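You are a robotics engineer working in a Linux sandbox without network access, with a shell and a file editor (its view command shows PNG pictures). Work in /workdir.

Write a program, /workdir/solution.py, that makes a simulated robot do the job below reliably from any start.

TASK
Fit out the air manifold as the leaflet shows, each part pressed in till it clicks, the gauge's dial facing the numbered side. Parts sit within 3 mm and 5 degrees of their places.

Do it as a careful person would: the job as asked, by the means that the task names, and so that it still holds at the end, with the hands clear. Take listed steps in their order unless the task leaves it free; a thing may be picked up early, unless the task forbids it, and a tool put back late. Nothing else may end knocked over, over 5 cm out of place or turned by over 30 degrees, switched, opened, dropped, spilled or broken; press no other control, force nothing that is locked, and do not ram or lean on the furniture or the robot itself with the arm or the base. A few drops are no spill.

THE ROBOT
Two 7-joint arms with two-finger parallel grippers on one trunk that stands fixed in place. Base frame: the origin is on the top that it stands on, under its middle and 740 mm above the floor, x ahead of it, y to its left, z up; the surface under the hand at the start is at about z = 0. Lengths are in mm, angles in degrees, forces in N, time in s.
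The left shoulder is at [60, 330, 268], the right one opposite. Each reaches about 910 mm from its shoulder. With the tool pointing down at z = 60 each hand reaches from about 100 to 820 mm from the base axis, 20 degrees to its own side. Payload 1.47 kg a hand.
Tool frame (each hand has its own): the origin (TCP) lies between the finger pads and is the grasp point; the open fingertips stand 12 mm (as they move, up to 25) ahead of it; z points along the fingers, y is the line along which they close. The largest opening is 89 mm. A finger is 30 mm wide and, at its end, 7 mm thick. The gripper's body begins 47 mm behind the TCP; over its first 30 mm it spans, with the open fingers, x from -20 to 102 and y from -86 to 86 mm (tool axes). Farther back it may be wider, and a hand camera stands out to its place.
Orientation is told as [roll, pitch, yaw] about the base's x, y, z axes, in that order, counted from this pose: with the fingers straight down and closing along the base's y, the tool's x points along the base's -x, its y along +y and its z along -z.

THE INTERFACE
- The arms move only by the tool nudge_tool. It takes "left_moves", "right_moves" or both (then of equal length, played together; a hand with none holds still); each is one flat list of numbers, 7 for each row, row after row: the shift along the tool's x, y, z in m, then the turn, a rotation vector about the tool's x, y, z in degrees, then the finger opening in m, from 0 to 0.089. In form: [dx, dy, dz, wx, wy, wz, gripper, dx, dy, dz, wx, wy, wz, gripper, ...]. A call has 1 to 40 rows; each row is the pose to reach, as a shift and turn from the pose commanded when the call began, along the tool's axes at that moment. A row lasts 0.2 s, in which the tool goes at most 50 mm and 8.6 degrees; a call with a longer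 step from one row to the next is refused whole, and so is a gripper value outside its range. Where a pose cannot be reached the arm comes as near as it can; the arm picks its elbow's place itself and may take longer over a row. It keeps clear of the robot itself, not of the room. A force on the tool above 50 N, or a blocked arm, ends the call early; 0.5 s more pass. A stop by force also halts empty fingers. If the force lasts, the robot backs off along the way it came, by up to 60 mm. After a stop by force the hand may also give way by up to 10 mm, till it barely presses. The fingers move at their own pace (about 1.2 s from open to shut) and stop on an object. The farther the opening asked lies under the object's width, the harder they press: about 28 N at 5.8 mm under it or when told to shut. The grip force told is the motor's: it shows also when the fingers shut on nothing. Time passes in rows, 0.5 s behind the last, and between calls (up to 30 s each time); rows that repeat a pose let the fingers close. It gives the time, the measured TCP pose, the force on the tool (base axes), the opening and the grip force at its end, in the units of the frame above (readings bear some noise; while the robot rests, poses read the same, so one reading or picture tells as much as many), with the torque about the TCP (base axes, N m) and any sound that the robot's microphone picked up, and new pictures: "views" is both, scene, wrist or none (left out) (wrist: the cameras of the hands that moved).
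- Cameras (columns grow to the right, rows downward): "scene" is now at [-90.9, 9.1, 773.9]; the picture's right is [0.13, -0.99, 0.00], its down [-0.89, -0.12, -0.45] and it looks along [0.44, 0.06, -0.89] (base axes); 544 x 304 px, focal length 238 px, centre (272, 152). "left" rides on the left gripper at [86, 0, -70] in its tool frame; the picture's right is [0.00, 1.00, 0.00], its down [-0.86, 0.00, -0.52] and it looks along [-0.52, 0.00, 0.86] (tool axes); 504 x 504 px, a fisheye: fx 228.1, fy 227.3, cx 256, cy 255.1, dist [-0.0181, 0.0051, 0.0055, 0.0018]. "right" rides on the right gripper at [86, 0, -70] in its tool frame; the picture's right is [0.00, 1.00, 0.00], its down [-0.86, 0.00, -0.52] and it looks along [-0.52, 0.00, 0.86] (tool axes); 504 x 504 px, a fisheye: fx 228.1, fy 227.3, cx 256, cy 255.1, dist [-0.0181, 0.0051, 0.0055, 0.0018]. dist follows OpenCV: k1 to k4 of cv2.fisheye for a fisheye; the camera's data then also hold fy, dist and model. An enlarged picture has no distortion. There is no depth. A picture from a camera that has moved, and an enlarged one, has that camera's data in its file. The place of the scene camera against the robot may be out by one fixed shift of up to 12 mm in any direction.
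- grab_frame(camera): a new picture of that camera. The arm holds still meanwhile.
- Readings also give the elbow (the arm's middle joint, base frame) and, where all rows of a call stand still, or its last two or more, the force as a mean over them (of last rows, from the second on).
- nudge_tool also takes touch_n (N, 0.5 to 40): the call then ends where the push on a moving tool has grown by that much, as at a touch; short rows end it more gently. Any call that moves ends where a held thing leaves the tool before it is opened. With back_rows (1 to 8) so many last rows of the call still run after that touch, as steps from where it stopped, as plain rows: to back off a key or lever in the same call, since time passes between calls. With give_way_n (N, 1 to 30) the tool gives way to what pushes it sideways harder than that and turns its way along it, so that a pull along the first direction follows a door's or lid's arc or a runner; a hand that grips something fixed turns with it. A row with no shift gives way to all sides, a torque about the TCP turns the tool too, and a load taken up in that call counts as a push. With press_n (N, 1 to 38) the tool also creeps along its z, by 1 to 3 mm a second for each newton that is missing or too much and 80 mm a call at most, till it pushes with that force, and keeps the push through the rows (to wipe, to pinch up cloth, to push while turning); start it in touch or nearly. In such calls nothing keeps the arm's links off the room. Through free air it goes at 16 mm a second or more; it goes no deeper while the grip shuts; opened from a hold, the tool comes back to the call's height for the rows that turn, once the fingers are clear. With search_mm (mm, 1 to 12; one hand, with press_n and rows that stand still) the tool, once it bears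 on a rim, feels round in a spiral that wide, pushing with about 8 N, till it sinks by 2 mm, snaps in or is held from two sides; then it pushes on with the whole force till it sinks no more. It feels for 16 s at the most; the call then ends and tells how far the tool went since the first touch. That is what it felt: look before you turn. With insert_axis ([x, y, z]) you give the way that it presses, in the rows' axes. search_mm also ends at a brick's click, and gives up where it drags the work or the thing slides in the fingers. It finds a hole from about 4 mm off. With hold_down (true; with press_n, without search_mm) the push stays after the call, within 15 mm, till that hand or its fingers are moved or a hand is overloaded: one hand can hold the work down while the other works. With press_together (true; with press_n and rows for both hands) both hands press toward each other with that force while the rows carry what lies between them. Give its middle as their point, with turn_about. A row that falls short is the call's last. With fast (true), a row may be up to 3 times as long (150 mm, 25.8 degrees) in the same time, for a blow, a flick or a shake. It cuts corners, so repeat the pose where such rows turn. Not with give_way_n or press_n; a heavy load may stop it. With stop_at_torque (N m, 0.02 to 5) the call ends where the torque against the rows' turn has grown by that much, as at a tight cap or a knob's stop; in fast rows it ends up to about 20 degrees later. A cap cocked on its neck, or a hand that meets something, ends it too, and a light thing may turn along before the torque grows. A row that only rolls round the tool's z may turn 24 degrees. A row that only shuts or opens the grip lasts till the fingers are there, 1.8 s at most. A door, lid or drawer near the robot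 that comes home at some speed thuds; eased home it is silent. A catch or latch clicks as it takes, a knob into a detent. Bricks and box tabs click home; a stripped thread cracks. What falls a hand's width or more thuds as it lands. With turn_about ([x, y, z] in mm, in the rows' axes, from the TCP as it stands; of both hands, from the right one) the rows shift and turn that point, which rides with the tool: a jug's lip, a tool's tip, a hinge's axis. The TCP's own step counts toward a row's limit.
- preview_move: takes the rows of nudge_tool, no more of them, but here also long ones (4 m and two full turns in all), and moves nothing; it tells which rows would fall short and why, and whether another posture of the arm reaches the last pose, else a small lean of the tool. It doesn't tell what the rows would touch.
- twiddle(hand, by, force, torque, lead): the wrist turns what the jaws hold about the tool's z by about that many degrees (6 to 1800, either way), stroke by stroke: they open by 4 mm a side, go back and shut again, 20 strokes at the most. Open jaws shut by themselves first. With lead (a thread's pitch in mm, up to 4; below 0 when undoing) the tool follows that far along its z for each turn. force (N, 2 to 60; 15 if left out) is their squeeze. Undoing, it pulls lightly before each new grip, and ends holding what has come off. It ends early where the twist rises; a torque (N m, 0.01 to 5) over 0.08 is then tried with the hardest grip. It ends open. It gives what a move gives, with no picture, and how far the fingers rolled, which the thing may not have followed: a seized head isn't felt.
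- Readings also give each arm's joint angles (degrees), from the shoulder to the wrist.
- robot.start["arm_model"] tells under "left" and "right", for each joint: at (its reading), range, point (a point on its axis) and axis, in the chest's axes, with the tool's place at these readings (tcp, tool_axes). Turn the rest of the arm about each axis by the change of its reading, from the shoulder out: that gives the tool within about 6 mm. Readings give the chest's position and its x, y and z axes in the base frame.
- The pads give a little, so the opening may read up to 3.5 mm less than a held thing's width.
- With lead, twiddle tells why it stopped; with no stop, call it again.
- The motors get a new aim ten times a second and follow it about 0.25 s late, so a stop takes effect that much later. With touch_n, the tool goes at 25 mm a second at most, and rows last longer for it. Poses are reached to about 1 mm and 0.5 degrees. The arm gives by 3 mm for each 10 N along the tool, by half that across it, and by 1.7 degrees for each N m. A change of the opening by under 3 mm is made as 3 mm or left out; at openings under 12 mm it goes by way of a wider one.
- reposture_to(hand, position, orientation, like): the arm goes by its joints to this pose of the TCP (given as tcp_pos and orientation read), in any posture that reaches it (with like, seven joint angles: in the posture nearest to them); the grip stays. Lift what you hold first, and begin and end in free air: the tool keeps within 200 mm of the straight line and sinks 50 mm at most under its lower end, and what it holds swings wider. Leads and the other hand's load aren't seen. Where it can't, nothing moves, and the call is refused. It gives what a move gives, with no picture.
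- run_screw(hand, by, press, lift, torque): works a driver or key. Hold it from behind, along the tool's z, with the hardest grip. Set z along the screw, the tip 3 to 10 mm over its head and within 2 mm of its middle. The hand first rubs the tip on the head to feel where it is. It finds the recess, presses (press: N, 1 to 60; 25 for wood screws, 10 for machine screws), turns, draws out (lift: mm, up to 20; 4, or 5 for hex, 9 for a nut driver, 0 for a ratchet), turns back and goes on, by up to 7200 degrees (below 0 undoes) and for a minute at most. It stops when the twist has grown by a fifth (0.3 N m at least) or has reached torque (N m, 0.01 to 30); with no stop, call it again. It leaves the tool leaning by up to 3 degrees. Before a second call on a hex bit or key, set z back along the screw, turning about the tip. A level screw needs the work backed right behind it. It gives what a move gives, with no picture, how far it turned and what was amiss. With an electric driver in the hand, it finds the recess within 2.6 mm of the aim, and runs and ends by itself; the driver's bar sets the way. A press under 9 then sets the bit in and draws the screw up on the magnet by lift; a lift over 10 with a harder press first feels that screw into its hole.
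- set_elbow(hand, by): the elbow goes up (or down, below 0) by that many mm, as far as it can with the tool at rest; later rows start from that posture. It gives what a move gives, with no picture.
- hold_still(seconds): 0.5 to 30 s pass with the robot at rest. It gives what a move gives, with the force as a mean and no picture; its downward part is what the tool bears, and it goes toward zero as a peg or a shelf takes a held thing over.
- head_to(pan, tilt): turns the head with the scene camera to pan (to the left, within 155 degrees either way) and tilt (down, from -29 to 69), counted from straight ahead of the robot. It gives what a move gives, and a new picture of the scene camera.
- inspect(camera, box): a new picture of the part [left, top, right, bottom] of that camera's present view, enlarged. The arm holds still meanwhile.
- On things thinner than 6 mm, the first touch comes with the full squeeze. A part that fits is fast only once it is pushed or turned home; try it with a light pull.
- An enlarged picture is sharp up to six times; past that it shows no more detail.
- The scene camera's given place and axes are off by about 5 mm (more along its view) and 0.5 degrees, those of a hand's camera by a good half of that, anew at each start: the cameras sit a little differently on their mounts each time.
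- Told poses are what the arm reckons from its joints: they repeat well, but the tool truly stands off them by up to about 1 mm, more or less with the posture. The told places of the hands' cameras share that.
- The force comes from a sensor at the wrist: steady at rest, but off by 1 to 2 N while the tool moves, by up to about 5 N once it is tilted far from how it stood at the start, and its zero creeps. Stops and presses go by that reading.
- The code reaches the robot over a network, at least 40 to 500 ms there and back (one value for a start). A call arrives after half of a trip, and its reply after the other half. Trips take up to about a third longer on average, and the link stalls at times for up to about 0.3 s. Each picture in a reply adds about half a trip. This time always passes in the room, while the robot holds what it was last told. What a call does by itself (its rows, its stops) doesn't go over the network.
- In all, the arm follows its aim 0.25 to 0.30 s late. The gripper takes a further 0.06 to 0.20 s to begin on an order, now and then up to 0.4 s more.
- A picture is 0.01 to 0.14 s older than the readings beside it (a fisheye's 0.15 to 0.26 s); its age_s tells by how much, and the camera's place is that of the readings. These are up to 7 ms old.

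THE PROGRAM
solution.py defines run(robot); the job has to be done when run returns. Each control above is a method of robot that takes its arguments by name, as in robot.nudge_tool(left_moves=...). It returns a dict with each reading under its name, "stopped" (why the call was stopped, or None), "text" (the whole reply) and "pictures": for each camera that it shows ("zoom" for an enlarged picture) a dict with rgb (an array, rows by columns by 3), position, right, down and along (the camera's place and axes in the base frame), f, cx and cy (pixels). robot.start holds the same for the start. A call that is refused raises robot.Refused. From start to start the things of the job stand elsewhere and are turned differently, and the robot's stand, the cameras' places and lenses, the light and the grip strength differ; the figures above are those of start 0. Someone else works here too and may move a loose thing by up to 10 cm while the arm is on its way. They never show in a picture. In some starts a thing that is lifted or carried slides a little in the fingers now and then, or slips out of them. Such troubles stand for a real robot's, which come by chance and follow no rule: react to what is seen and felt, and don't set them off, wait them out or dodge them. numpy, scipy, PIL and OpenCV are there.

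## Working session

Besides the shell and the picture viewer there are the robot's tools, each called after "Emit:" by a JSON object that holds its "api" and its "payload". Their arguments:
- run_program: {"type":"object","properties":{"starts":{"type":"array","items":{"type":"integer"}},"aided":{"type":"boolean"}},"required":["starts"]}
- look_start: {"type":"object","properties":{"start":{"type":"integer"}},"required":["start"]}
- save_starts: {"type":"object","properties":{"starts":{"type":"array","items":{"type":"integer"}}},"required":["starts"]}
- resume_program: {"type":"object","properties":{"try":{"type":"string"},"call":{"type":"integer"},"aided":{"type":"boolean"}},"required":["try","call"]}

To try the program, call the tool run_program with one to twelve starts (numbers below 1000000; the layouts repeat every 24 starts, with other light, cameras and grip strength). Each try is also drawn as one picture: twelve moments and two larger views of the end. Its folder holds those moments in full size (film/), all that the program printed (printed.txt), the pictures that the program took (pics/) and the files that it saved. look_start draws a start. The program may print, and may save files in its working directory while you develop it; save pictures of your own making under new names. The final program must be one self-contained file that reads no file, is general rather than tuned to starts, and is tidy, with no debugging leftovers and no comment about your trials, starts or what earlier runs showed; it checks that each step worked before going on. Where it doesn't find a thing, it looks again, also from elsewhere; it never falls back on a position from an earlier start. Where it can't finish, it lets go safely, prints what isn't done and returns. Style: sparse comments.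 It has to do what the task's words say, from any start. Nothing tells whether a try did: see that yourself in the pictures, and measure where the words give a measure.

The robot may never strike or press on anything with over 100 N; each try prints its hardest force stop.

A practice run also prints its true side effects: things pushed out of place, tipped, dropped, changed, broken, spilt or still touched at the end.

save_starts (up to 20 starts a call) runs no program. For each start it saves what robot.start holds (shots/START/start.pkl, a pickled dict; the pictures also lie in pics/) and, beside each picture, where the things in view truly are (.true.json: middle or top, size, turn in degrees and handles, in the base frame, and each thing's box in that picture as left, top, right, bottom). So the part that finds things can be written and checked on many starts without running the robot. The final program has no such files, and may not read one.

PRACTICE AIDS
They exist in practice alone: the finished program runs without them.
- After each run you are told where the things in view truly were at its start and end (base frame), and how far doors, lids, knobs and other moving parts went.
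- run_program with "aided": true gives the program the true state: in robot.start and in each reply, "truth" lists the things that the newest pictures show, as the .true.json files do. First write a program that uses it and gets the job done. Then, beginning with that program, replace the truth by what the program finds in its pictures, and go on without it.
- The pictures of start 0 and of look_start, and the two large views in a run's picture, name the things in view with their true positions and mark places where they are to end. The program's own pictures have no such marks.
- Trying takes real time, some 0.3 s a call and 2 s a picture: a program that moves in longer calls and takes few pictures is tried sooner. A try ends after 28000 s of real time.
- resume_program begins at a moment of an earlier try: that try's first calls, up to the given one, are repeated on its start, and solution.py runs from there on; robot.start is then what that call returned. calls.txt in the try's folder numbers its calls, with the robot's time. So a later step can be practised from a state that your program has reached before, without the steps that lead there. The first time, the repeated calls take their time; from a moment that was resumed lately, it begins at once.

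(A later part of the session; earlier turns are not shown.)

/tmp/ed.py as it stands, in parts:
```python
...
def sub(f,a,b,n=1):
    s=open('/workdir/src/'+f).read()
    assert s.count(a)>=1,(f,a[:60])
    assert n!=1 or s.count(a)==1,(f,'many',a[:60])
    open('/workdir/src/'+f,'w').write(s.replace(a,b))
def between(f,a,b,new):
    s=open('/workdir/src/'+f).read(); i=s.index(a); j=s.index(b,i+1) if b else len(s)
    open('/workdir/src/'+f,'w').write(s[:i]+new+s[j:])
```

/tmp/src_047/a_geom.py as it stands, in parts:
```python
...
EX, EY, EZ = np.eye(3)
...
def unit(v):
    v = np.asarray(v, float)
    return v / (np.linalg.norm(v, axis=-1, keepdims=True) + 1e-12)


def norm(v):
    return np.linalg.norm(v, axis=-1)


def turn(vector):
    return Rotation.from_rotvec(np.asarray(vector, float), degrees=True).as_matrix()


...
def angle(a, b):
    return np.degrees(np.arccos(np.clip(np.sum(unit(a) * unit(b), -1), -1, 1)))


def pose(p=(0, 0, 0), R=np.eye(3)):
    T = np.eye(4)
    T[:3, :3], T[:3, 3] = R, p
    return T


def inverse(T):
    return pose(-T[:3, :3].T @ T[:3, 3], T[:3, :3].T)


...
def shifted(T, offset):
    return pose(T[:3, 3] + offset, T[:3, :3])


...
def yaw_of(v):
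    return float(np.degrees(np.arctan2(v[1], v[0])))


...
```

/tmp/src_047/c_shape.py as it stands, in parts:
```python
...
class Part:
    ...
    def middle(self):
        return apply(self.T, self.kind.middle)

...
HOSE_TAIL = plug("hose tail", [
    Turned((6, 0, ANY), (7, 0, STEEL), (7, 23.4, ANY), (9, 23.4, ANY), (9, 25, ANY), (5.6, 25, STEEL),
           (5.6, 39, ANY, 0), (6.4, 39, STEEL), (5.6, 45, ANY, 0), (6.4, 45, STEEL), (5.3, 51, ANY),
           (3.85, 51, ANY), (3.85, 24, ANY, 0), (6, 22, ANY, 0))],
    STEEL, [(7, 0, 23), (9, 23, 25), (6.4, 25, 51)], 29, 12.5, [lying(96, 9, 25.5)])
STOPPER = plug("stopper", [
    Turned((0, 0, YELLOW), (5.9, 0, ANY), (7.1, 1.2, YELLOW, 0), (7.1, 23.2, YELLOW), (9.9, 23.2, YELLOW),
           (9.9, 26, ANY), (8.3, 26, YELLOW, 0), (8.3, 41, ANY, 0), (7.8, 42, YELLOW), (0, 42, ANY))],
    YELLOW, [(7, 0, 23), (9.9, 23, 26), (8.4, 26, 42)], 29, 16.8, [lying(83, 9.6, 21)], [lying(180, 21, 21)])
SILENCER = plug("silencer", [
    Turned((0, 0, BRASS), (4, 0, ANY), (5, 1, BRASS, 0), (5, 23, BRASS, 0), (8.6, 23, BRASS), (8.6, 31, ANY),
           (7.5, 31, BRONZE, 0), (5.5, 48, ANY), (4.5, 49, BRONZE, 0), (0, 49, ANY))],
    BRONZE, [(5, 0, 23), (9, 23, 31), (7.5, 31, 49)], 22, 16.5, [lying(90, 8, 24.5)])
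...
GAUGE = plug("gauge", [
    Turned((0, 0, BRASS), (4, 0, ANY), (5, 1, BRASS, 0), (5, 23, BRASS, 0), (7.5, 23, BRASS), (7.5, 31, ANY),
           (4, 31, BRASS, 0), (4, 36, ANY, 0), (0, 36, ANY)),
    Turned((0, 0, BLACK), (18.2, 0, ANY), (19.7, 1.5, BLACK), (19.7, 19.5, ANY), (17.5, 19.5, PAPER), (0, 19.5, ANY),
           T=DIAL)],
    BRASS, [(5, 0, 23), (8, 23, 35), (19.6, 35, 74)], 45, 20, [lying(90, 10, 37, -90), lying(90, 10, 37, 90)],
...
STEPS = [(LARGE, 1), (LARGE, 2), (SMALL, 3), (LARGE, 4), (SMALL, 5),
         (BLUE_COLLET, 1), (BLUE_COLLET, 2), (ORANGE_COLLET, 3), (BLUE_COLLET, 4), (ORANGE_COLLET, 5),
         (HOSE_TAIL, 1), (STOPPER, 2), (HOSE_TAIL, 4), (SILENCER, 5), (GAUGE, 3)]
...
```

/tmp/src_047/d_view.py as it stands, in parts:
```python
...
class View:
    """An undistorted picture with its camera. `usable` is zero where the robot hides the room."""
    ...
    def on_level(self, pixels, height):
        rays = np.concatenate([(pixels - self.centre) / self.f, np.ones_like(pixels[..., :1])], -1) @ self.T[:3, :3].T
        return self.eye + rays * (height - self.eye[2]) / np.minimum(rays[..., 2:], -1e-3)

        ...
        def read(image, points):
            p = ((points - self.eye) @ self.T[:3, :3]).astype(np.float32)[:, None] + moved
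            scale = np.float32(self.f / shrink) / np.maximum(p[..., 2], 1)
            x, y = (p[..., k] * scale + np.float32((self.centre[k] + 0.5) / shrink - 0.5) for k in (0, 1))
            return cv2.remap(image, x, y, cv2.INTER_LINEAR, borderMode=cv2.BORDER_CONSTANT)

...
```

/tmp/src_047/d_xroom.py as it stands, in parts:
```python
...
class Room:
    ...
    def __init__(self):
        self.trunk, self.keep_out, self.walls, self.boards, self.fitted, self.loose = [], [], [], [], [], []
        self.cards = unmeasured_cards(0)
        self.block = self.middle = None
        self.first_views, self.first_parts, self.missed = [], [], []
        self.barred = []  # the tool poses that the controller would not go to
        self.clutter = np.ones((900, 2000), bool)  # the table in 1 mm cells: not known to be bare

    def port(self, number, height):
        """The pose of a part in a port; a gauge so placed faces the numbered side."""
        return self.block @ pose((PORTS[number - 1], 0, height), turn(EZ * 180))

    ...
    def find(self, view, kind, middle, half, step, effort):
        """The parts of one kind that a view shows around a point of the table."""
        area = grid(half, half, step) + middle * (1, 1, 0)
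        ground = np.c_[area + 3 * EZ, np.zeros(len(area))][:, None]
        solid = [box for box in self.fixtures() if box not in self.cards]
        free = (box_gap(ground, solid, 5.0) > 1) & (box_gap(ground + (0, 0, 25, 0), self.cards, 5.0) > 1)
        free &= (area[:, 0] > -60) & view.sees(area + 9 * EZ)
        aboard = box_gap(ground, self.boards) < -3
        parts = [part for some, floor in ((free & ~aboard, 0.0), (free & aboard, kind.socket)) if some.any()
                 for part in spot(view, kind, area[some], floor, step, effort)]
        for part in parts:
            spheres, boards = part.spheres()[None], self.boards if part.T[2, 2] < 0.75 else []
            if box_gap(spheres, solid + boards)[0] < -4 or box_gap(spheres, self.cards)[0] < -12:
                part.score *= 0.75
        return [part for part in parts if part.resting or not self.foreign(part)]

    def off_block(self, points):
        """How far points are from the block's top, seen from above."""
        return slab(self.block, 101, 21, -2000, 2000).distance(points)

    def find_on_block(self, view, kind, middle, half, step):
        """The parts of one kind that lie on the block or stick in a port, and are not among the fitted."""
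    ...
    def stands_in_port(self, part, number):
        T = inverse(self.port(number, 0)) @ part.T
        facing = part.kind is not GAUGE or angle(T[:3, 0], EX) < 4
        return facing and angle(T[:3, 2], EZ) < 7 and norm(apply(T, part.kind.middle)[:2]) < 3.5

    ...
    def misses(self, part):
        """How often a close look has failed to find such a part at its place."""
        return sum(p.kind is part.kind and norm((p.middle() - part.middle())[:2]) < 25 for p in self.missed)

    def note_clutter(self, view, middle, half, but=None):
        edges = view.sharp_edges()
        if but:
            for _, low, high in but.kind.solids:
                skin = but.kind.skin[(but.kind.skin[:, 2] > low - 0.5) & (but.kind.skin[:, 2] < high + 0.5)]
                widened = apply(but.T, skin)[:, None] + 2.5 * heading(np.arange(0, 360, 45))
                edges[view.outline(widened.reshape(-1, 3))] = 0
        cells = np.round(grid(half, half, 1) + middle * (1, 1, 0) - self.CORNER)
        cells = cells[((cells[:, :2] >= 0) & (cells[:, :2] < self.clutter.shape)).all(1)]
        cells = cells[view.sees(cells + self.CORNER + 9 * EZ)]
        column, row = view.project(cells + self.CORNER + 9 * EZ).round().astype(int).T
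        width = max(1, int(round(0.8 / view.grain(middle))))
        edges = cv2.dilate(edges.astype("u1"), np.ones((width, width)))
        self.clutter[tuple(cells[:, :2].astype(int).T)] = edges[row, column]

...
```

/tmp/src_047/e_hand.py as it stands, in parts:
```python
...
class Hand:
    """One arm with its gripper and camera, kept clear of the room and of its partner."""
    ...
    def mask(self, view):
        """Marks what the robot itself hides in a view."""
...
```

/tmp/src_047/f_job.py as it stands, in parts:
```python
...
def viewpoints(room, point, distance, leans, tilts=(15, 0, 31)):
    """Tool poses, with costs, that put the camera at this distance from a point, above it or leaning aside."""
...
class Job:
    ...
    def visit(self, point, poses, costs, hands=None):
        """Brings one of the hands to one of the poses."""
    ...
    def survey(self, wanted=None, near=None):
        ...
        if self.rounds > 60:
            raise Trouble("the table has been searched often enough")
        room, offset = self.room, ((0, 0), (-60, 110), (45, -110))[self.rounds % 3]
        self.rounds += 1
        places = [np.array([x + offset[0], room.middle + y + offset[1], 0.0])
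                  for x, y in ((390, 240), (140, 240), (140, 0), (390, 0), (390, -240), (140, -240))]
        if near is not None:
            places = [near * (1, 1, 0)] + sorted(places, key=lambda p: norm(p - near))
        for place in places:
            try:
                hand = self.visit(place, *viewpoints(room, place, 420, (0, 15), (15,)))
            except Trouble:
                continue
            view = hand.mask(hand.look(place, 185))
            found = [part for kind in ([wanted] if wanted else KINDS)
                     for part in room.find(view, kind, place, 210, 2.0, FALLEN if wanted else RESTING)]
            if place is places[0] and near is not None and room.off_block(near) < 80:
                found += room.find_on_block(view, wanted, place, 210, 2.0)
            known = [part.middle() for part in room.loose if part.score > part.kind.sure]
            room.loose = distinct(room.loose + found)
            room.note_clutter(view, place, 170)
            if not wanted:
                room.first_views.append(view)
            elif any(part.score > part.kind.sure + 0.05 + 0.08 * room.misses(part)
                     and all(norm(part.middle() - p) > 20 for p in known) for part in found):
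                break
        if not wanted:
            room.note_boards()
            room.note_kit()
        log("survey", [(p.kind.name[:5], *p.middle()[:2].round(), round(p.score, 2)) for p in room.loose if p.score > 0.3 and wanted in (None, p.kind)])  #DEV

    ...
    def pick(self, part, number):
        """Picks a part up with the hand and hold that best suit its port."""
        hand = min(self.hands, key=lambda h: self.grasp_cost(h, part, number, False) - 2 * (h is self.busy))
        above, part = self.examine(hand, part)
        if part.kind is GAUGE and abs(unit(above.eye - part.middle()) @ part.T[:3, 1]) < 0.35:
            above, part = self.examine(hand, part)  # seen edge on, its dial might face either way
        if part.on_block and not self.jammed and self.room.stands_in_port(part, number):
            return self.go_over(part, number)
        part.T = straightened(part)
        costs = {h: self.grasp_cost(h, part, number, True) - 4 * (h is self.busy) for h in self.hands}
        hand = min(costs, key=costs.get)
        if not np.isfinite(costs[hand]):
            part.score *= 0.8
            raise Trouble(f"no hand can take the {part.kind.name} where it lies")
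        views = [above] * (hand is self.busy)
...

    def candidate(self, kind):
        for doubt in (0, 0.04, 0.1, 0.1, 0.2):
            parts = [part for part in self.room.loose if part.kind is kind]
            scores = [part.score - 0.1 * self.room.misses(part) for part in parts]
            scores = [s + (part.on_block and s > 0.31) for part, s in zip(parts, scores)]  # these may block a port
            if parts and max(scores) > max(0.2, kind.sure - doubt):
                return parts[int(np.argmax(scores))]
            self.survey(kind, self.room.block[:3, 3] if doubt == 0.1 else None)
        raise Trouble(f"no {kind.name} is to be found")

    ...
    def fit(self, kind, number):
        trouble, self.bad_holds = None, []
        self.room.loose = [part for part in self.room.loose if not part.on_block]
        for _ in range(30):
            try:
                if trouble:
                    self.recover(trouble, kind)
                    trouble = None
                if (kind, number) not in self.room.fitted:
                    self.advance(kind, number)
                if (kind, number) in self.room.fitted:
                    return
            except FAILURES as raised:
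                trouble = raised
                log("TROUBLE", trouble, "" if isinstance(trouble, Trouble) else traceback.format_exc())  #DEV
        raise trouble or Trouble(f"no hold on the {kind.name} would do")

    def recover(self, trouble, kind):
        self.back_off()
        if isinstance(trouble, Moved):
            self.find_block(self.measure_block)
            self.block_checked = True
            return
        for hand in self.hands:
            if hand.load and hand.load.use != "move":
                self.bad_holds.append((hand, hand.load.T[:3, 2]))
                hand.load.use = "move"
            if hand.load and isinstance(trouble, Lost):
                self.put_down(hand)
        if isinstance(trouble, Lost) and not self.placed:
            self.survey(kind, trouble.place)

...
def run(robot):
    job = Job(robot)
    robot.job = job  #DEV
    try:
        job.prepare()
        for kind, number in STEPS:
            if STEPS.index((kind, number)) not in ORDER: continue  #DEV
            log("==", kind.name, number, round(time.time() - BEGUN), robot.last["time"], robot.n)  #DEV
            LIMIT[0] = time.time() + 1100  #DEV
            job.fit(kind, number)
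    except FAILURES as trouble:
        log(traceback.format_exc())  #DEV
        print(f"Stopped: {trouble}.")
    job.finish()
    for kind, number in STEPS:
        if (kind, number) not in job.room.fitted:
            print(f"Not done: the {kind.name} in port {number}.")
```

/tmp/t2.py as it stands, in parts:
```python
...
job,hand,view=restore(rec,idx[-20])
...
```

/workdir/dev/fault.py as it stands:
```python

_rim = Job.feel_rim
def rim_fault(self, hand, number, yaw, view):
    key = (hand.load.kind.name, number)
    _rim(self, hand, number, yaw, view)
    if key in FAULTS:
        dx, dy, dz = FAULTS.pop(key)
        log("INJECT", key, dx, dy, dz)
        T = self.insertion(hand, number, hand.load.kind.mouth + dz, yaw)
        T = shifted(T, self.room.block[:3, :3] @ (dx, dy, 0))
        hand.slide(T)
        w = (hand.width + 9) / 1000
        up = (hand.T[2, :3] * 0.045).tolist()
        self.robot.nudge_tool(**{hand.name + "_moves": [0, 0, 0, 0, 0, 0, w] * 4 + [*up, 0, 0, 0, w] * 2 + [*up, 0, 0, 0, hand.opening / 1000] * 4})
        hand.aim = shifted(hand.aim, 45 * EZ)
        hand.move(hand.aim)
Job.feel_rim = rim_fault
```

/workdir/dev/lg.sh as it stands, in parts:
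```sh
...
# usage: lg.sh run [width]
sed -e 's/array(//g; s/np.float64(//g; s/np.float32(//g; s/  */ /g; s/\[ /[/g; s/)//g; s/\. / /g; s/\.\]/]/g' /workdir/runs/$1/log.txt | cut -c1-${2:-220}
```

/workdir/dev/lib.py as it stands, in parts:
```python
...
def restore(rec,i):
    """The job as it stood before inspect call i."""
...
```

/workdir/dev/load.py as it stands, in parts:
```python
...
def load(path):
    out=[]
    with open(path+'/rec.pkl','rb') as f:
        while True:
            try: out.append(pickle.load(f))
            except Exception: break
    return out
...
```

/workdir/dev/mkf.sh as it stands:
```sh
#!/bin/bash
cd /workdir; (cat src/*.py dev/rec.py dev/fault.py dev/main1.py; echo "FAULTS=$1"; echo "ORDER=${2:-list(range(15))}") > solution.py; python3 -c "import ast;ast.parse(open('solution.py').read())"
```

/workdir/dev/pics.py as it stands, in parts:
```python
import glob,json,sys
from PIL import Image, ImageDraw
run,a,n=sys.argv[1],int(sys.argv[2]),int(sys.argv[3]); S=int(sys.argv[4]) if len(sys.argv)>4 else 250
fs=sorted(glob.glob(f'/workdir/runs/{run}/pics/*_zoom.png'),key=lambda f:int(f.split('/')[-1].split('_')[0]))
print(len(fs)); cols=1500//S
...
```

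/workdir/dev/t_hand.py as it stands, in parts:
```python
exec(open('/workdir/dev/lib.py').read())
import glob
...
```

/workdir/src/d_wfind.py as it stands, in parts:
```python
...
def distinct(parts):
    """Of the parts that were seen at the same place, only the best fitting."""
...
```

View /tmp/b.png

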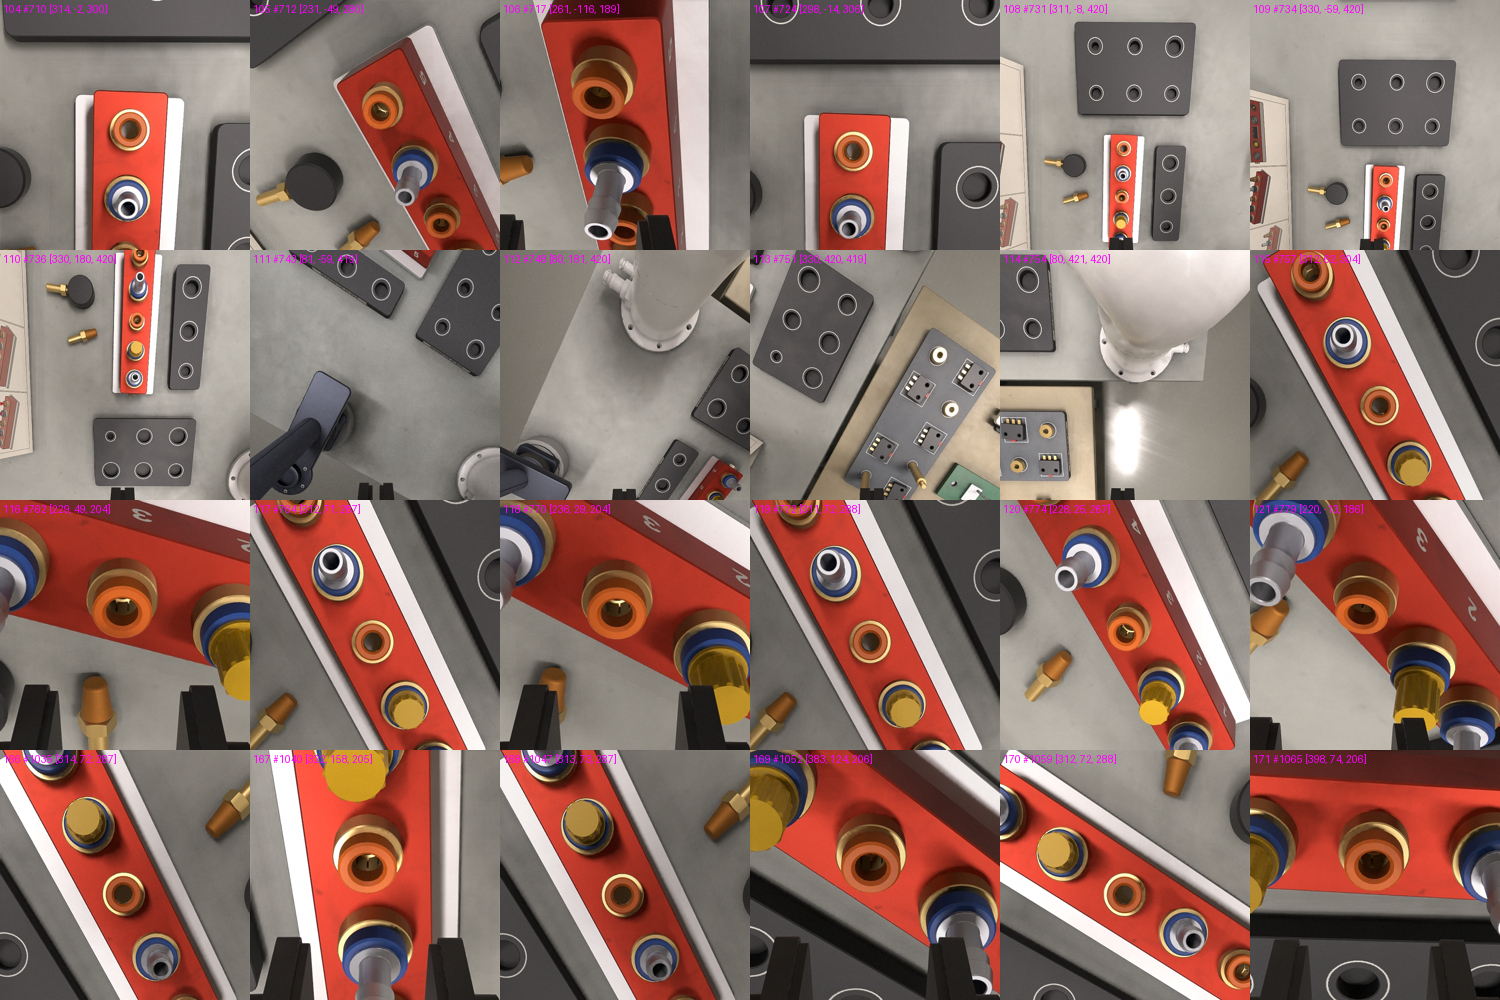

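```bash
cd /workdir && python3 dev/pics.py 049_start55 90 15 300; sed -n 640,712p runs/049_start55/calls.txt | awk '{printf "%s:%s ", $1,$4}'
```

```text
172
640:nudge_tool 641:nudge_tool 642:reposture_to 643:reposture_to 644:reposture_to 645:reposture_to 646:reposture_to 647:reposture_to 648:inspect 649:reposture_to 650:inspect 651:reposture_to 652:inspect 653:nudge_tool 654:reposture_to 655:preview_move 656:nudge_tool 657:inspect 658:nudge_tool 659:nudge_tool 660:nudge_tool 661:nudge_tool 662:nudge_tool 663:reposture_to 664:inspect 665:reposture_to 666:nudge_tool 667:nudge_tool 668:nudge_tool 669:nudge_tool 670:reposture_to 671:inspect 672:reposture_to 673:inspect 674:reposture_to 675:inspect 676:reposture_to 677:reposture_to 678:reposture_to 679:reposture_to 680:reposture_to 681:inspect 682:reposture_to 683:reposture_to 684:reposture_to 685:reposture_to 686:inspect 687:reposture_to 688:reposture_to 689:inspect 690:reposture_to 691:reposture_to 692:inspect 693:reposture_to 694:reposture_to 695:inspect 696:nudge_tool 697:reposture_to 698:preview_move 699:nudge_tool 700:inspect 701:reposture_to 702:inspect 703:nudge_tool 704:reposture_to 705:preview_move 706:nudge_tool 707:inspect 708:reposture_to 709:inspect 710:reposture_to 711:inspect 712:nudge_tool 
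```

View /tmp/b.png

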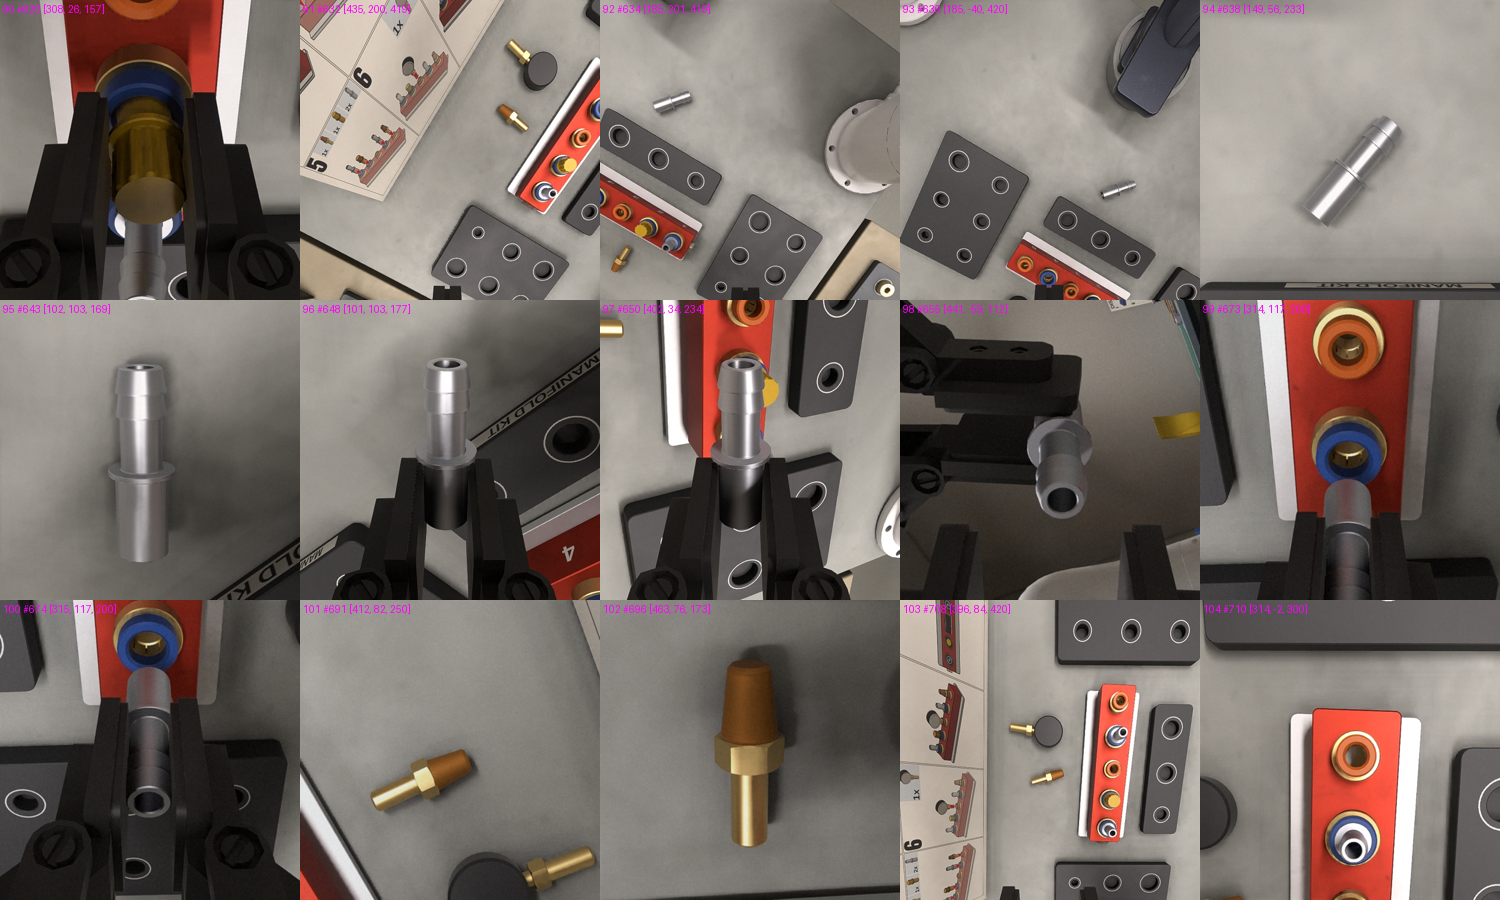

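```bash
cd /workdir && cat > /tmp/t11.py <<'EOF'
exec(open('/workdir/dev/lib.py').read())
def log(*a): pass
import glob,json
from PIL import Image
fs=sorted(glob.glob('/workdir/runs/049_start55/pics/*_zoom.png'),key=lambda f:int(f.split('/')[-1].split('_')[0]))
def V(k,tint=None):
    j=json.load(open(fs[k][:-3]+'json')); j={a:np.array(b) if isinstance(b,list) else b for a,b in j.items()}
    j['rgb']=np.array(Image.open(fs[k]).convert('RGB')); return View(j,tint=tint)
tint=V(101).tint
room=Room(); room.block=pose((311,70,0),turn(EZ*-92))
for k in (103,104,105,107,115,117,119,120,166,168,170):
    v=V(k,tint); c=v.on_level(np.array(v.rgb.shape[1::-1])/2,70)
    lean=angle(v.eye-c,EZ); out=f'{k} lean {lean:.0f}'
    room.fitted=STEPS[:13]
    f=room.find_on_block(v,SILENCER,c,*((210,2.0) if k==103 else (35,1.2)))
    out+=f' false {[(p.middle().round().tolist(),round(angle(p.T[:3,2],EZ)),round(p.score,2)) for p in f[:2]]}'
    if lean>15:
      for kind,n in ((STOPPER,2),(HOSE_TAIL,4)):
        room.fitted=[s for s in STEPS[:13] if s!=(kind,n)]
        f=room.find_on_block(v,kind,room.port(n,55)[:3,3],35,1.2)
        out+=f' | {kind.name} {[(p.middle().round().tolist(),round(angle(p.T[:3,2],EZ)),round(p.score,2)) for p in f[:1]]}'
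    print(out.replace('np.float64','').replace('.0,',','),flush=True)
EOF
python3 /tmp/t11.py
```

```text
103 lean 5 false [([318, -3, 76.0], 20, (0.55)), ([320, 72, 78.0], 19, (0.46))]
104 lean 2 false [([311, -7, 61.0], 1, (0.49))]
105 lean 23 false [([301, -16, 78.0], 18, (0.47))] | stopper [] | hose tail [([311, 30, 61.0], 1, (0.44))]
107 lean 2 false [([310, -7, 61.0], 0, (0.45))]
115 lean 2 false [([314, 71, 61.0], 1, (0.46))]
117 lean 2 false [([313, 73, 78.0], 2, (0.39))]
119 lean 2 false [([313, 73, 60.0], 1, (0.56))]
120 lean 24 false [([301, 68, 73.0], 20, (0.44))] | stopper [([308, 105, 78.0], 161, (0.43))] | hose tail [([303, 32, 78.0], 161, (0.43))]
166 lean 2 false [([310, 71, 60.0], 1, (0.75))]
168 lean 2 false [([310, 71, 60.0], 1, (0.75))]
170 lean 2 false [([310, 72, 60.0], 1, (0.62))]
```

```bash
cd /workdir && cat > /tmp/e14.py <<'EOF'
exec(open('dev/ed.py').read())
sub('d_xroom.py','''        self.block = self.middle = None
''','''        self.block = self.middle = None
        self.number = 1  # the port that is being worked on
''')
between('d_xroom.py','''        for part in parts:
            part.on_block''','''        facing = part.kind''','''        if kind.length > 30:  # seen end on, a long part cannot be told from an empty collet
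            parts = [part for part in parts
                     if abs(part.T[:3, 2] @ unit(view.eye - part.middle())) < 0.93 or self.stands_in_port(part)]
        for part in parts:
            part.on_block = True
        return distinct(parts)

    def stands_in_port(self, part):
        T = inverse(self.port(self.number, 0)) @ part.T
''')
sub('d_xroom.py','''    def note_clutter(self''','''    def news(self, parts):
        """Whether any of these sightings is a sure one, at a place where no part was known."""
        known = [part.middle() for part in self.loose if part.score > part.kind.sure]
        return any(part.score > part.kind.sure + 0.05 + 0.08 * self.misses(part)
                   and all(norm(part.middle() - p) > 20 for p in known) for part in parts)

    def note_clutter(self''')
between('f_job.py','''            if place is places[0] and near''','''        if not wanted:
            room.note_boards''','''            if place is places[0] and near is not None and room.off_block(near) < 80 and not room.news(found):
                found += room.find_on_block(view, wanted, place, 210, 2.0)
            shown = room.news(found)
            room.loose = distinct(room.loose + found)
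            room.note_clutter(view, place, 170)
            if not wanted:
                room.first_views.append(view)
            elif shown:
                break
''')
sub('f_job.py','self.room.stands_in_port(part, number)','self.room.stands_in_port(part)')
sub('f_job.py','''    def candidate(self, kind):
''','''    def candidate(self, kind):
        self.room.loose = [part for part in self.room.loose if not part.on_block or part.doubts + len(part.spoiled) < 3]
''')
sub('f_job.py','''        trouble, self.bad_holds = None, []
''','''        trouble, self.bad_holds, self.jammed, self.room.number = None, [], False, number
''')
EOF
python3 /tmp/e14.py; sed -i 's/room.fitted=STEPS\[:13\]$/room.fitted=STEPS[:13]; room.number=5/; s/room.fitted=\[s for s in STEPS\[:13\] if s!=(kind,n)\]/&; room.number=n/; s/if lean>15:/if lean>15 or k in (103,115,166):/' /tmp/t11.py; python3 /tmp/t11.py
```

```text
103 lean 5 false [] | stopper [] | hose tail [([308, 43, 61.0], 91, (0.27))]
104 lean 2 false []
105 lean 23 false [([309, -10, 61.0], 1, (0.23))] | stopper [] | hose tail [([311, 30, 61.0], 1, (0.44))]
107 lean 2 false [([310, -7, 61.0], 0, (0.45))]
115 lean 2 false [] | stopper [([315, 110, 55.0], 1, (0.42))] | hose tail [([301, 26, 43.0], 98, (0.2))]
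117 lean 2 false []
119 lean 2 false []
120 lean 24 false [] | stopper [([313, 109, 58.0], 1, (0.42))] | hose tail [([311, 33, 61.0], 1, (0.4))]
166 lean 2 false [] | stopper [([313, 109, 57.0], 2, (0.29))] | hose tail [([298, 27, 44.0], 96, (0.23))]
168 lean 2 false []
170 lean 2 false []
```

```bash
cd /workdir && cat >> dev/fault.py <<'EOF'

_take = Hand.take
def take_fault(self, kind, T, width):
    _take(self, kind, T, width)
    if (kind.name, 0) in FAULTS:
        FAULTS.pop((kind.name, 0)); log("INJECT at pick", kind.name)
        w = (self.width + 9) / 1000
        up = (self.T[2, :3] * 0.04).tolist()
        self.robot.nudge_tool(**{self.name + "_moves": [0, 0, 0, 0, 0, 0, w] * 4 + [*up, 0, 0, 0, w] * 2 + [*up, 0, 0, 0, self.opening / 1000] * 4})
        self.aim = shifted(self.aim, 40 * EZ)
Hand.take = take_fault
EOF
sed -i 's/time.time() + 1100/time.time() + 600/' src/f_job.py
dev/mkf.sh "{('silencer',0):1,('silencer',5):(0,0,1),('gauge',0):1,('gauge',3):(0,0,1)}" "[2,4,7,9,13,14]"
```

```text
(no output)
```

Emit:
{"api": "run_program", "payload": {"starts": [55,59], "aided": true}}

```text
start 55: the program ran to its end; ended at 1054 s after 462 calls; force stops 0; side effects: none; picture: runs/050_start55/film.png
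truly, at the start (base frame, mm): red manifold block middle [311.0, 73.0, 19.0], turned -92.0 degrees; large brass cartridge middle [158.0, 244.0, 12.0], turned -4.0 degrees; blue release collet middle [415.0, 163.0, 9.0], turned -65.0 degrees; large brass cartridge middle [289.0, 373.0, 12.0], turned 7.0 degrees; blue release collet middle [420.0, 236.0, 9.0], turned -5.0 degrees; small brass cartridge middle [92.0, 114.0, 12.0], turned -129.0 degrees; orange release collet middle [155.0, 182.0, 9.0], turned 150.0 degrees; large brass cartridge middle [96.0, 207.0, 12.0], turned 62.0 degrees; blue release collet middle [221.0, -241.0, 9.0], turned 6.0 degrees; small brass cartridge middle [499.0, 346.0, 12.0], turned 132.0 degrees; push-in hose tail middle [314.0, -233.0, 9.0], turned -25.0 degrees; push-in hose tail middle [148.0, 58.0, 9.0], turned -145.0 degrees; yellow blanking stopper middle [141.0, -18.0, 10.0], turned 80.0 degrees; sintered bronze silencer middle [396.0, 84.0, 8.0], turned 84.0 degrees; black pressure gauge middle [414.0, 18.0, 10.0], turned -98.0 degrees; air manifold leaflet middle [584.0, 64.0, 133.0], turned -94.0 degrees
truly, at the end (base frame, mm): red manifold block middle [310.0, 72.0, 19.0], turned -92.0 degrees; large brass cartridge middle [158.0, 244.0, 12.0], turned -4.0 degrees; blue release collet middle [415.0, 163.0, 9.0], turned -65.0 degrees; large brass cartridge middle [289.0, 373.0, 12.0], turned 7.0 degrees; blue release collet middle [420.0, 236.0, 9.0], turned -5.0 degrees; small brass cartridge middle [307.0, -10.0, 36.0], turned 154.0 degrees; orange release collet middle [310.0, 70.0, 47.0], turned -168.0 degrees; large brass cartridge middle [96.0, 207.0, 12.0], turned 62.0 degrees; small brass cartridge middle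 [310.0, 70.0, 36.0], turned 161.0 degrees; push-in hose tail middle [314.0, -233.0, 9.0], turned -25.0 degrees; push-in hose tail middle [148.0, 58.0, 9.0], turned -145.0 degrees; yellow blanking stopper middle [141.0, -18.0, 10.0], turned 80.0 degrees; sintered bronze silencer middle [307.0, -10.0, 57.0], turned -40.0 degrees; black pressure gauge middle [310.0, 70.0, 70.0], turned -87.0 degrees; black kit board middle [292.0, 280.0, 8.0], turned -90.0 degrees; tall brass pillar middle [460.0, 477.0, 64.0], turned 21.0 degrees

start 59: the program ran to its end; ended at 1117 s after 455 calls; force stops 0; side effects: none; picture: runs/050_start59/film.png
truly, at the start (base frame, mm): red manifold block middle [320.0, 384.0, 19.0], turned -88.0 degrees; large brass cartridge middle [143.0, 626.0, 12.0], turned -138.0 degrees; blue release collet middle [72.0, 429.0, 9.0], turned 42.0 degrees; large brass cartridge middle [170.0, 573.0, 12.0], turned -171.0 degrees; blue release collet middle [124.0, 106.0, 9.0], turned -113.0 degrees; small brass cartridge middle [429.0, 563.0, 12.0], turned 18.0 degrees; orange release collet middle [451.0, 227.0, 9.0], turned 44.0 degrees; large brass cartridge middle [446.0, 380.0, 12.0], turned -110.0 degrees; blue release collet middle [176.0, 107.0, 9.0], turned -47.0 degrees; small brass cartridge middle [448.0, 617.0, 12.0], turned 57.0 degrees; orange release collet middle [131.0, 410.0, 9.0], turned 55.0 degrees; push-in hose tail middle [363.0, 260.0, 9.0], turned 64.0 degrees; push-in hose tail middle [404.0, 437.0, 9.0], turned -95.0 degrees; yellow blanking stopper middle [166.0, 198.0, 10.0], turned -105.0 degrees; sintered bronze silencer middle [400.0, 337.0, 8.0], turned 2.0 degrees; black pressure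 gauge middle [96.0, 191.0, 10.0], turned -30.0 degrees
truly, at the end (base frame, mm): red manifold block middle [320.0, 384.0, 19.0], turned -88.0 degrees; large brass cartridge middle [143.0, 626.0, 12.0], turned -138.0 degrees; blue release collet middle [72.0, 429.0, 9.0], turned 42.0 degrees; large brass cartridge middle [170.0, 573.0, 12.0], turned -171.0 degrees; blue release collet middle [124.0, 106.0, 9.0], turned -113.0 degrees; small brass cartridge middle [320.0, 382.0, 36.0], turned -54.0 degrees; orange release collet middle [322.0, 302.0, 47.0], turned 120.0 degrees; large brass cartridge middle [446.0, 380.0, 12.0], turned -110.0 degrees; blue release collet middle [176.0, 107.0, 9.0], turned -47.0 degrees; small brass cartridge middle [322.0, 302.0, 36.0], turned 14.0 degrees; orange release collet middle [320.0, 382.0, 47.0], turned 175.0 degrees; push-in hose tail middle [363.0, 260.0, 9.0], turned 64.0 degrees; push-in hose tail middle [404.0, 437.0, 9.0], turned -95.0 degrees; yellow blanking stopper middle [166.0, 198.0, 10.0], turned -105.0 degrees; sintered bronze silencer middle [322.0, 302.0, 57.0], turned -11.0 degrees; black pressure gauge middle [320.0, 382.0, 70.0], turned -89.0 degrees
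```

```bash
cd /workdir; for r in 050_start55 050_start59; do echo "#### $r"; cat runs/$r/printed.txt; sed -n '/^== silencer/,$p' runs/$r/log.txt | grep -E "^==|INJECT|TROUBLE|TILT|HOME|STOP|SOUND|Error|^end|^survey|top|bear" | sed 's/np.float64//g' | cut -c1-150; done
```

```text
#### 050_start55
== silencer 5 582 462.6 240
INJECT at pick silencer
TROUBLE the silencer slipped out of the right hand 
survey [('silen', (410.0), (87.0), (0.48)), ('silen', (395.0), (83.0), (0.44))]
STOP 270 nudge_tool stopped in row 5 (left hand): the held thing left the tool; the commanded pose is now the measured one
TROUBLE the silencer slipped out of the left hand 
survey [('silen', (397.0), (107.0), (0.61))]
INJECT ('silencer', 5) 0 0 1
TROUBLE the silencer slipped out of the right hand 
survey [('silen', (307.0), (-11.0), (0.88))]
   top [-0.3 -1.3  1.9] [0.  0.4 1.5] False
   bear {'press_n': 35, 'give_way_n': 3} [308.  -11.2 105.6] [-0.7  2.9 31.4] True
HOME silencer 5 True 0.5 [-3.8  4.1]
== gauge 3 759 616.0 330
INJECT at pick gauge
TROUBLE the gauge slipped out of the left hand 
survey [('gauge', (416.0), (19.0), (0.62)), ('gauge', (390.0), (464.0), (0.48)), ('gauge', (412.0), (473.0), (0.46)), ('gauge', (468.0), (469.0), (0.3
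INJECT ('gauge', 3) 0 0 1
TROUBLE the gauge slipped out of the right hand 
survey [('gauge', (271.0), (128.0), (0.52)), ('gauge', (270.0), (94.0), (0.51)), ('gauge', (390.0), (464.0), (0.48)), ('gauge', (412.0), (473.0), (0.4
TROUBLE the gauge is not where it was seen 
survey [('gauge', (270.0), (94.0), (0.51)), ('gauge', (390.0), (464.0), (0.48)), ('gauge', (412.0), (473.0), (0.46)), ('gauge', (267.0), (26.0), (0.44
TROUBLE the gauge is not where it was seen 
survey [('gauge', (268.0), (19.0), (0.62)), ('gauge', (284.0), (462.0), (0.52)), ('gauge', (394.0), (462.0), (0.5)), ('gauge', (412.0), (473.0), (0.46
    if time.time() > LIMIT[0]: raise TimeoutError('dev limit')
TimeoutError: dev limit
end 1373 1053.6 463
#### 050_start59
== silencer 5 580 493.0 228
INJECT at pick silencer
TROUBLE the silencer slipped out of the left hand 
survey [('silen', (400.0), (338.0), (0.5))]
INJECT ('silencer', 5) 0 0 1
TROUBLE the silencer slipped out of the right hand 
survey [('silen', (322.0), (302.0), (0.87))]
   top [ 0.2 -0.1  2.1] [-0.3  0.4  0.7] False
   bear {'press_n': 35, 'give_way_n': 3} [322.9 302.2 105.8] [-1.9 -0.7 32.8] True
HOME silencer 5 True 0.7 [-4.8 -0. ]
== gauge 3 731 632.3 300
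TROUBLE the gauge is not between the fingers 
TROUBLE the gauge is not where it was seen 
survey [('gauge', (29.0), (222.0), (0.73)), ('gauge', (268.0), (765.0), (0.39))]
INJECT at pick gauge
TROUBLE the gauge slipped out of the right hand 
survey [('gauge', (27.0), (223.0), (0.75)), ('gauge', (268.0), (765.0), (0.39))]
INJECT ('gauge', 3) 0 0 1
TROUBLE the gauge slipped out of the left hand 
survey [('gauge', (268.0), (765.0), (0.39))]
survey [('gauge', (268.0), (765.0), (0.39)), ('gauge', (397.0), (770.0), (0.34)), ('gauge', (471.0), (828.0), (0.32))]
    if time.time() > LIMIT[0]: raise TimeoutError('dev limit')
TimeoutError: dev limit
end 1334 1116.0 456
```

```bash
cd /workdir && cat > /tmp/t12.py <<'EOF'
exec(open('/workdir/dev/lib.py').read())
def log(*a): pass
import sys,time
rec=load('runs/'+sys.argv[1]); n=0
for i,(nm,k,r,s) in enumerate(rec):
    if nm!='inspect' or isinstance(r,str) or not s or len(s['fitted'])<5 or k['box'][2]-k['box'][0]<170 or i<int(sys.argv[2]): continue
    job,hand,v=restore(rec,i); room=job.room; room.number=3; hand.mask(v)
    tr=[t for t in r.get('truth',[]) if 'gauge' in t['name']]
    c=v.on_level(np.array(v.rgb.shape[1::-1])/2,0); t0=time.time()
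    f=room.find_on_block(v,GAUGE,c,210,2.0)
    print(i,c.round(),[(p.middle().round().tolist(),round(angle(p.T[:3,2],EZ)),round(yaw_of(p.T[:3,0])),round(p.score,2),room.stands_in_port(p)) for p in f[:2]],[np.round(t['centre']).tolist() for t in tr],round(time.time()-t0),flush=True)
    n+=1
    if n==9: break
EOF
(timeout 400 python3 /tmp/t12.py 050_start55 335 > /tmp/o1.txt 2>&1 & timeout 400 python3 /tmp/t12.py 050_start59 345 > /tmp/o2.txt 2>&1; wait); cat /tmp/o1.txt /tmp/o2.txt | sed 's/np.float64//g; s/\.0//g; s/np\.//g'
```

```text
344 [455.  17.   0.] [([296, 104, 69], 77, 84, (0.2), False_), ([300, 154, 71], 60, -130, (0.16), False_)] [[414, 19, 10]] 44
356 [338.   1.   0.] [([317, 19, 75], 102, -154, (0.27), False_), ([323, 6, 45], 90, -53, (0.2), False_)] [[414, 20, 94]] 19
411 [292.  32.   0.] [([299, 51, 45], 89, -30, (0.19), False_), ([327, 100, 84], 40, -15, (0.19), False_)] [[310, 70, 70]] 87
416 [250.  96.   0.] [([296, 78, 90], 22, 100, (0.29), False_), ([304, 79, 45], 89, -124, (0.2), False_)] [[310, 70, 70]] 54
418 [388.  31.   0.] [([309, 55, 67], 71, -95, (0.32), False_), ([298, 88, 45], 96, -162, (0.25), False_)] [[310, 70, 70]] 73
420 [104.  53.   0.] [([309, 9, 45], 92, 6, (0.16), False_), ([319, -19, 74], 62, 62, (0.14), False_)] [[310, 70, 70]] 6
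423 [370. 279.   0.] [([313, 159, 82], 37, -68, (0.17), False_)] [[310, 70, 70]] 15
426 [104. 291.   0.] [] [[310, 70, 70]] 0
433 [ 391. -130.    0.] [([289, -18, 91], 1, -111, (0.23), False_), ([293, -6, 90], 19, -96, (0.2), False_)] [[310, 70, 70]] 18
352 [ 48. 216.   0.] [] [[29, 224, 10]] 0
419 [342. 351.   0.] [([310, 402, 67], 73, 118, (0.16), False_), ([329, 303, 87], 20, -90, (0.16), False_)] [[320, 382, 70]] 62
421 [457. 240.   0.] [([312, 300, 83], 41, -88, (0.15), False_)] [[320, 382, 70]] 6
423 [470. 496.   0.] [] [[320, 382, 70]] 0
425 [169. 238.   0.] [] [[320, 382, 70]] 0
427 [206. 483.   0.] [] [[320, 382, 70]] 0
431 [401.   8.   0.] [] [[320, 382, 70]] 0
433 [146.  30.   0.] [] [[320, 382, 70]] 0
437 [425. 607.   0.] [] [[320, 382, 70]] 0
```

```bash
cd /workdir && grep -n "class Lost" -A8 src/*.py | head -14; cat > /tmp/e15.py <<'EOF'
exec(open('dev/ed.py').read())
sub('d_xroom.py','''        facing = part.kind is not GAUGE or angle(T[:3, 0], EX) < 4
        return facing and angle''','''        return angle''')
sub('f_job.py','''            if place is places[0] and near is not None and room.off_block(near) < 80 and not room.news(found):
''','''            if by_block and place is places[0] and not room.news(found):
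''')
sub('f_job.py','''        for place in places:
            try:
                hand = self.visit(place, *viewpoints(room, place, 420''','''        by_block = near is not None and wanted is not GAUGE and room.off_block(near) < 80
        for place in places:
            try:
                hand = self.visit(place, *viewpoints(room, place, 420''')
sub('f_job.py','''            self.block_checked = True
            return
''','''            self.block_checked = True
            return
        if isinstance(trouble, Lost) and kind is GAUGE and not self.jammed and not self.busy.load:
            # From above the dial hides the stem, so only a touch tells whether it has slid into its port.
            self.placed |= norm((trouble.place - self.room.port(self.room.number, 0)[:3, 3])[:2]) < 4
''')
EOF
python3 /tmp/e15.py; dev/mkf.sh "{('gauge',3):(0,0,1),('small cartridge',3):(0,6,1)}" "[2,7,14]"
```

```text
src/a_geom.py:27:class Lost(Trouble):
src/a_geom.py-28-    """A part is not where it should be, and is to be looked for around a place."""
src/a_geom.py-29-
src/a_geom.py-30-    def __init__(self, text, place):
src/a_geom.py-31-        super().__init__(text)
src/a_geom.py-32-        self.place = place
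src/a_geom.py-33-
src/a_geom.py-34-
src/a_geom.py-35-class Moved(Trouble):
```

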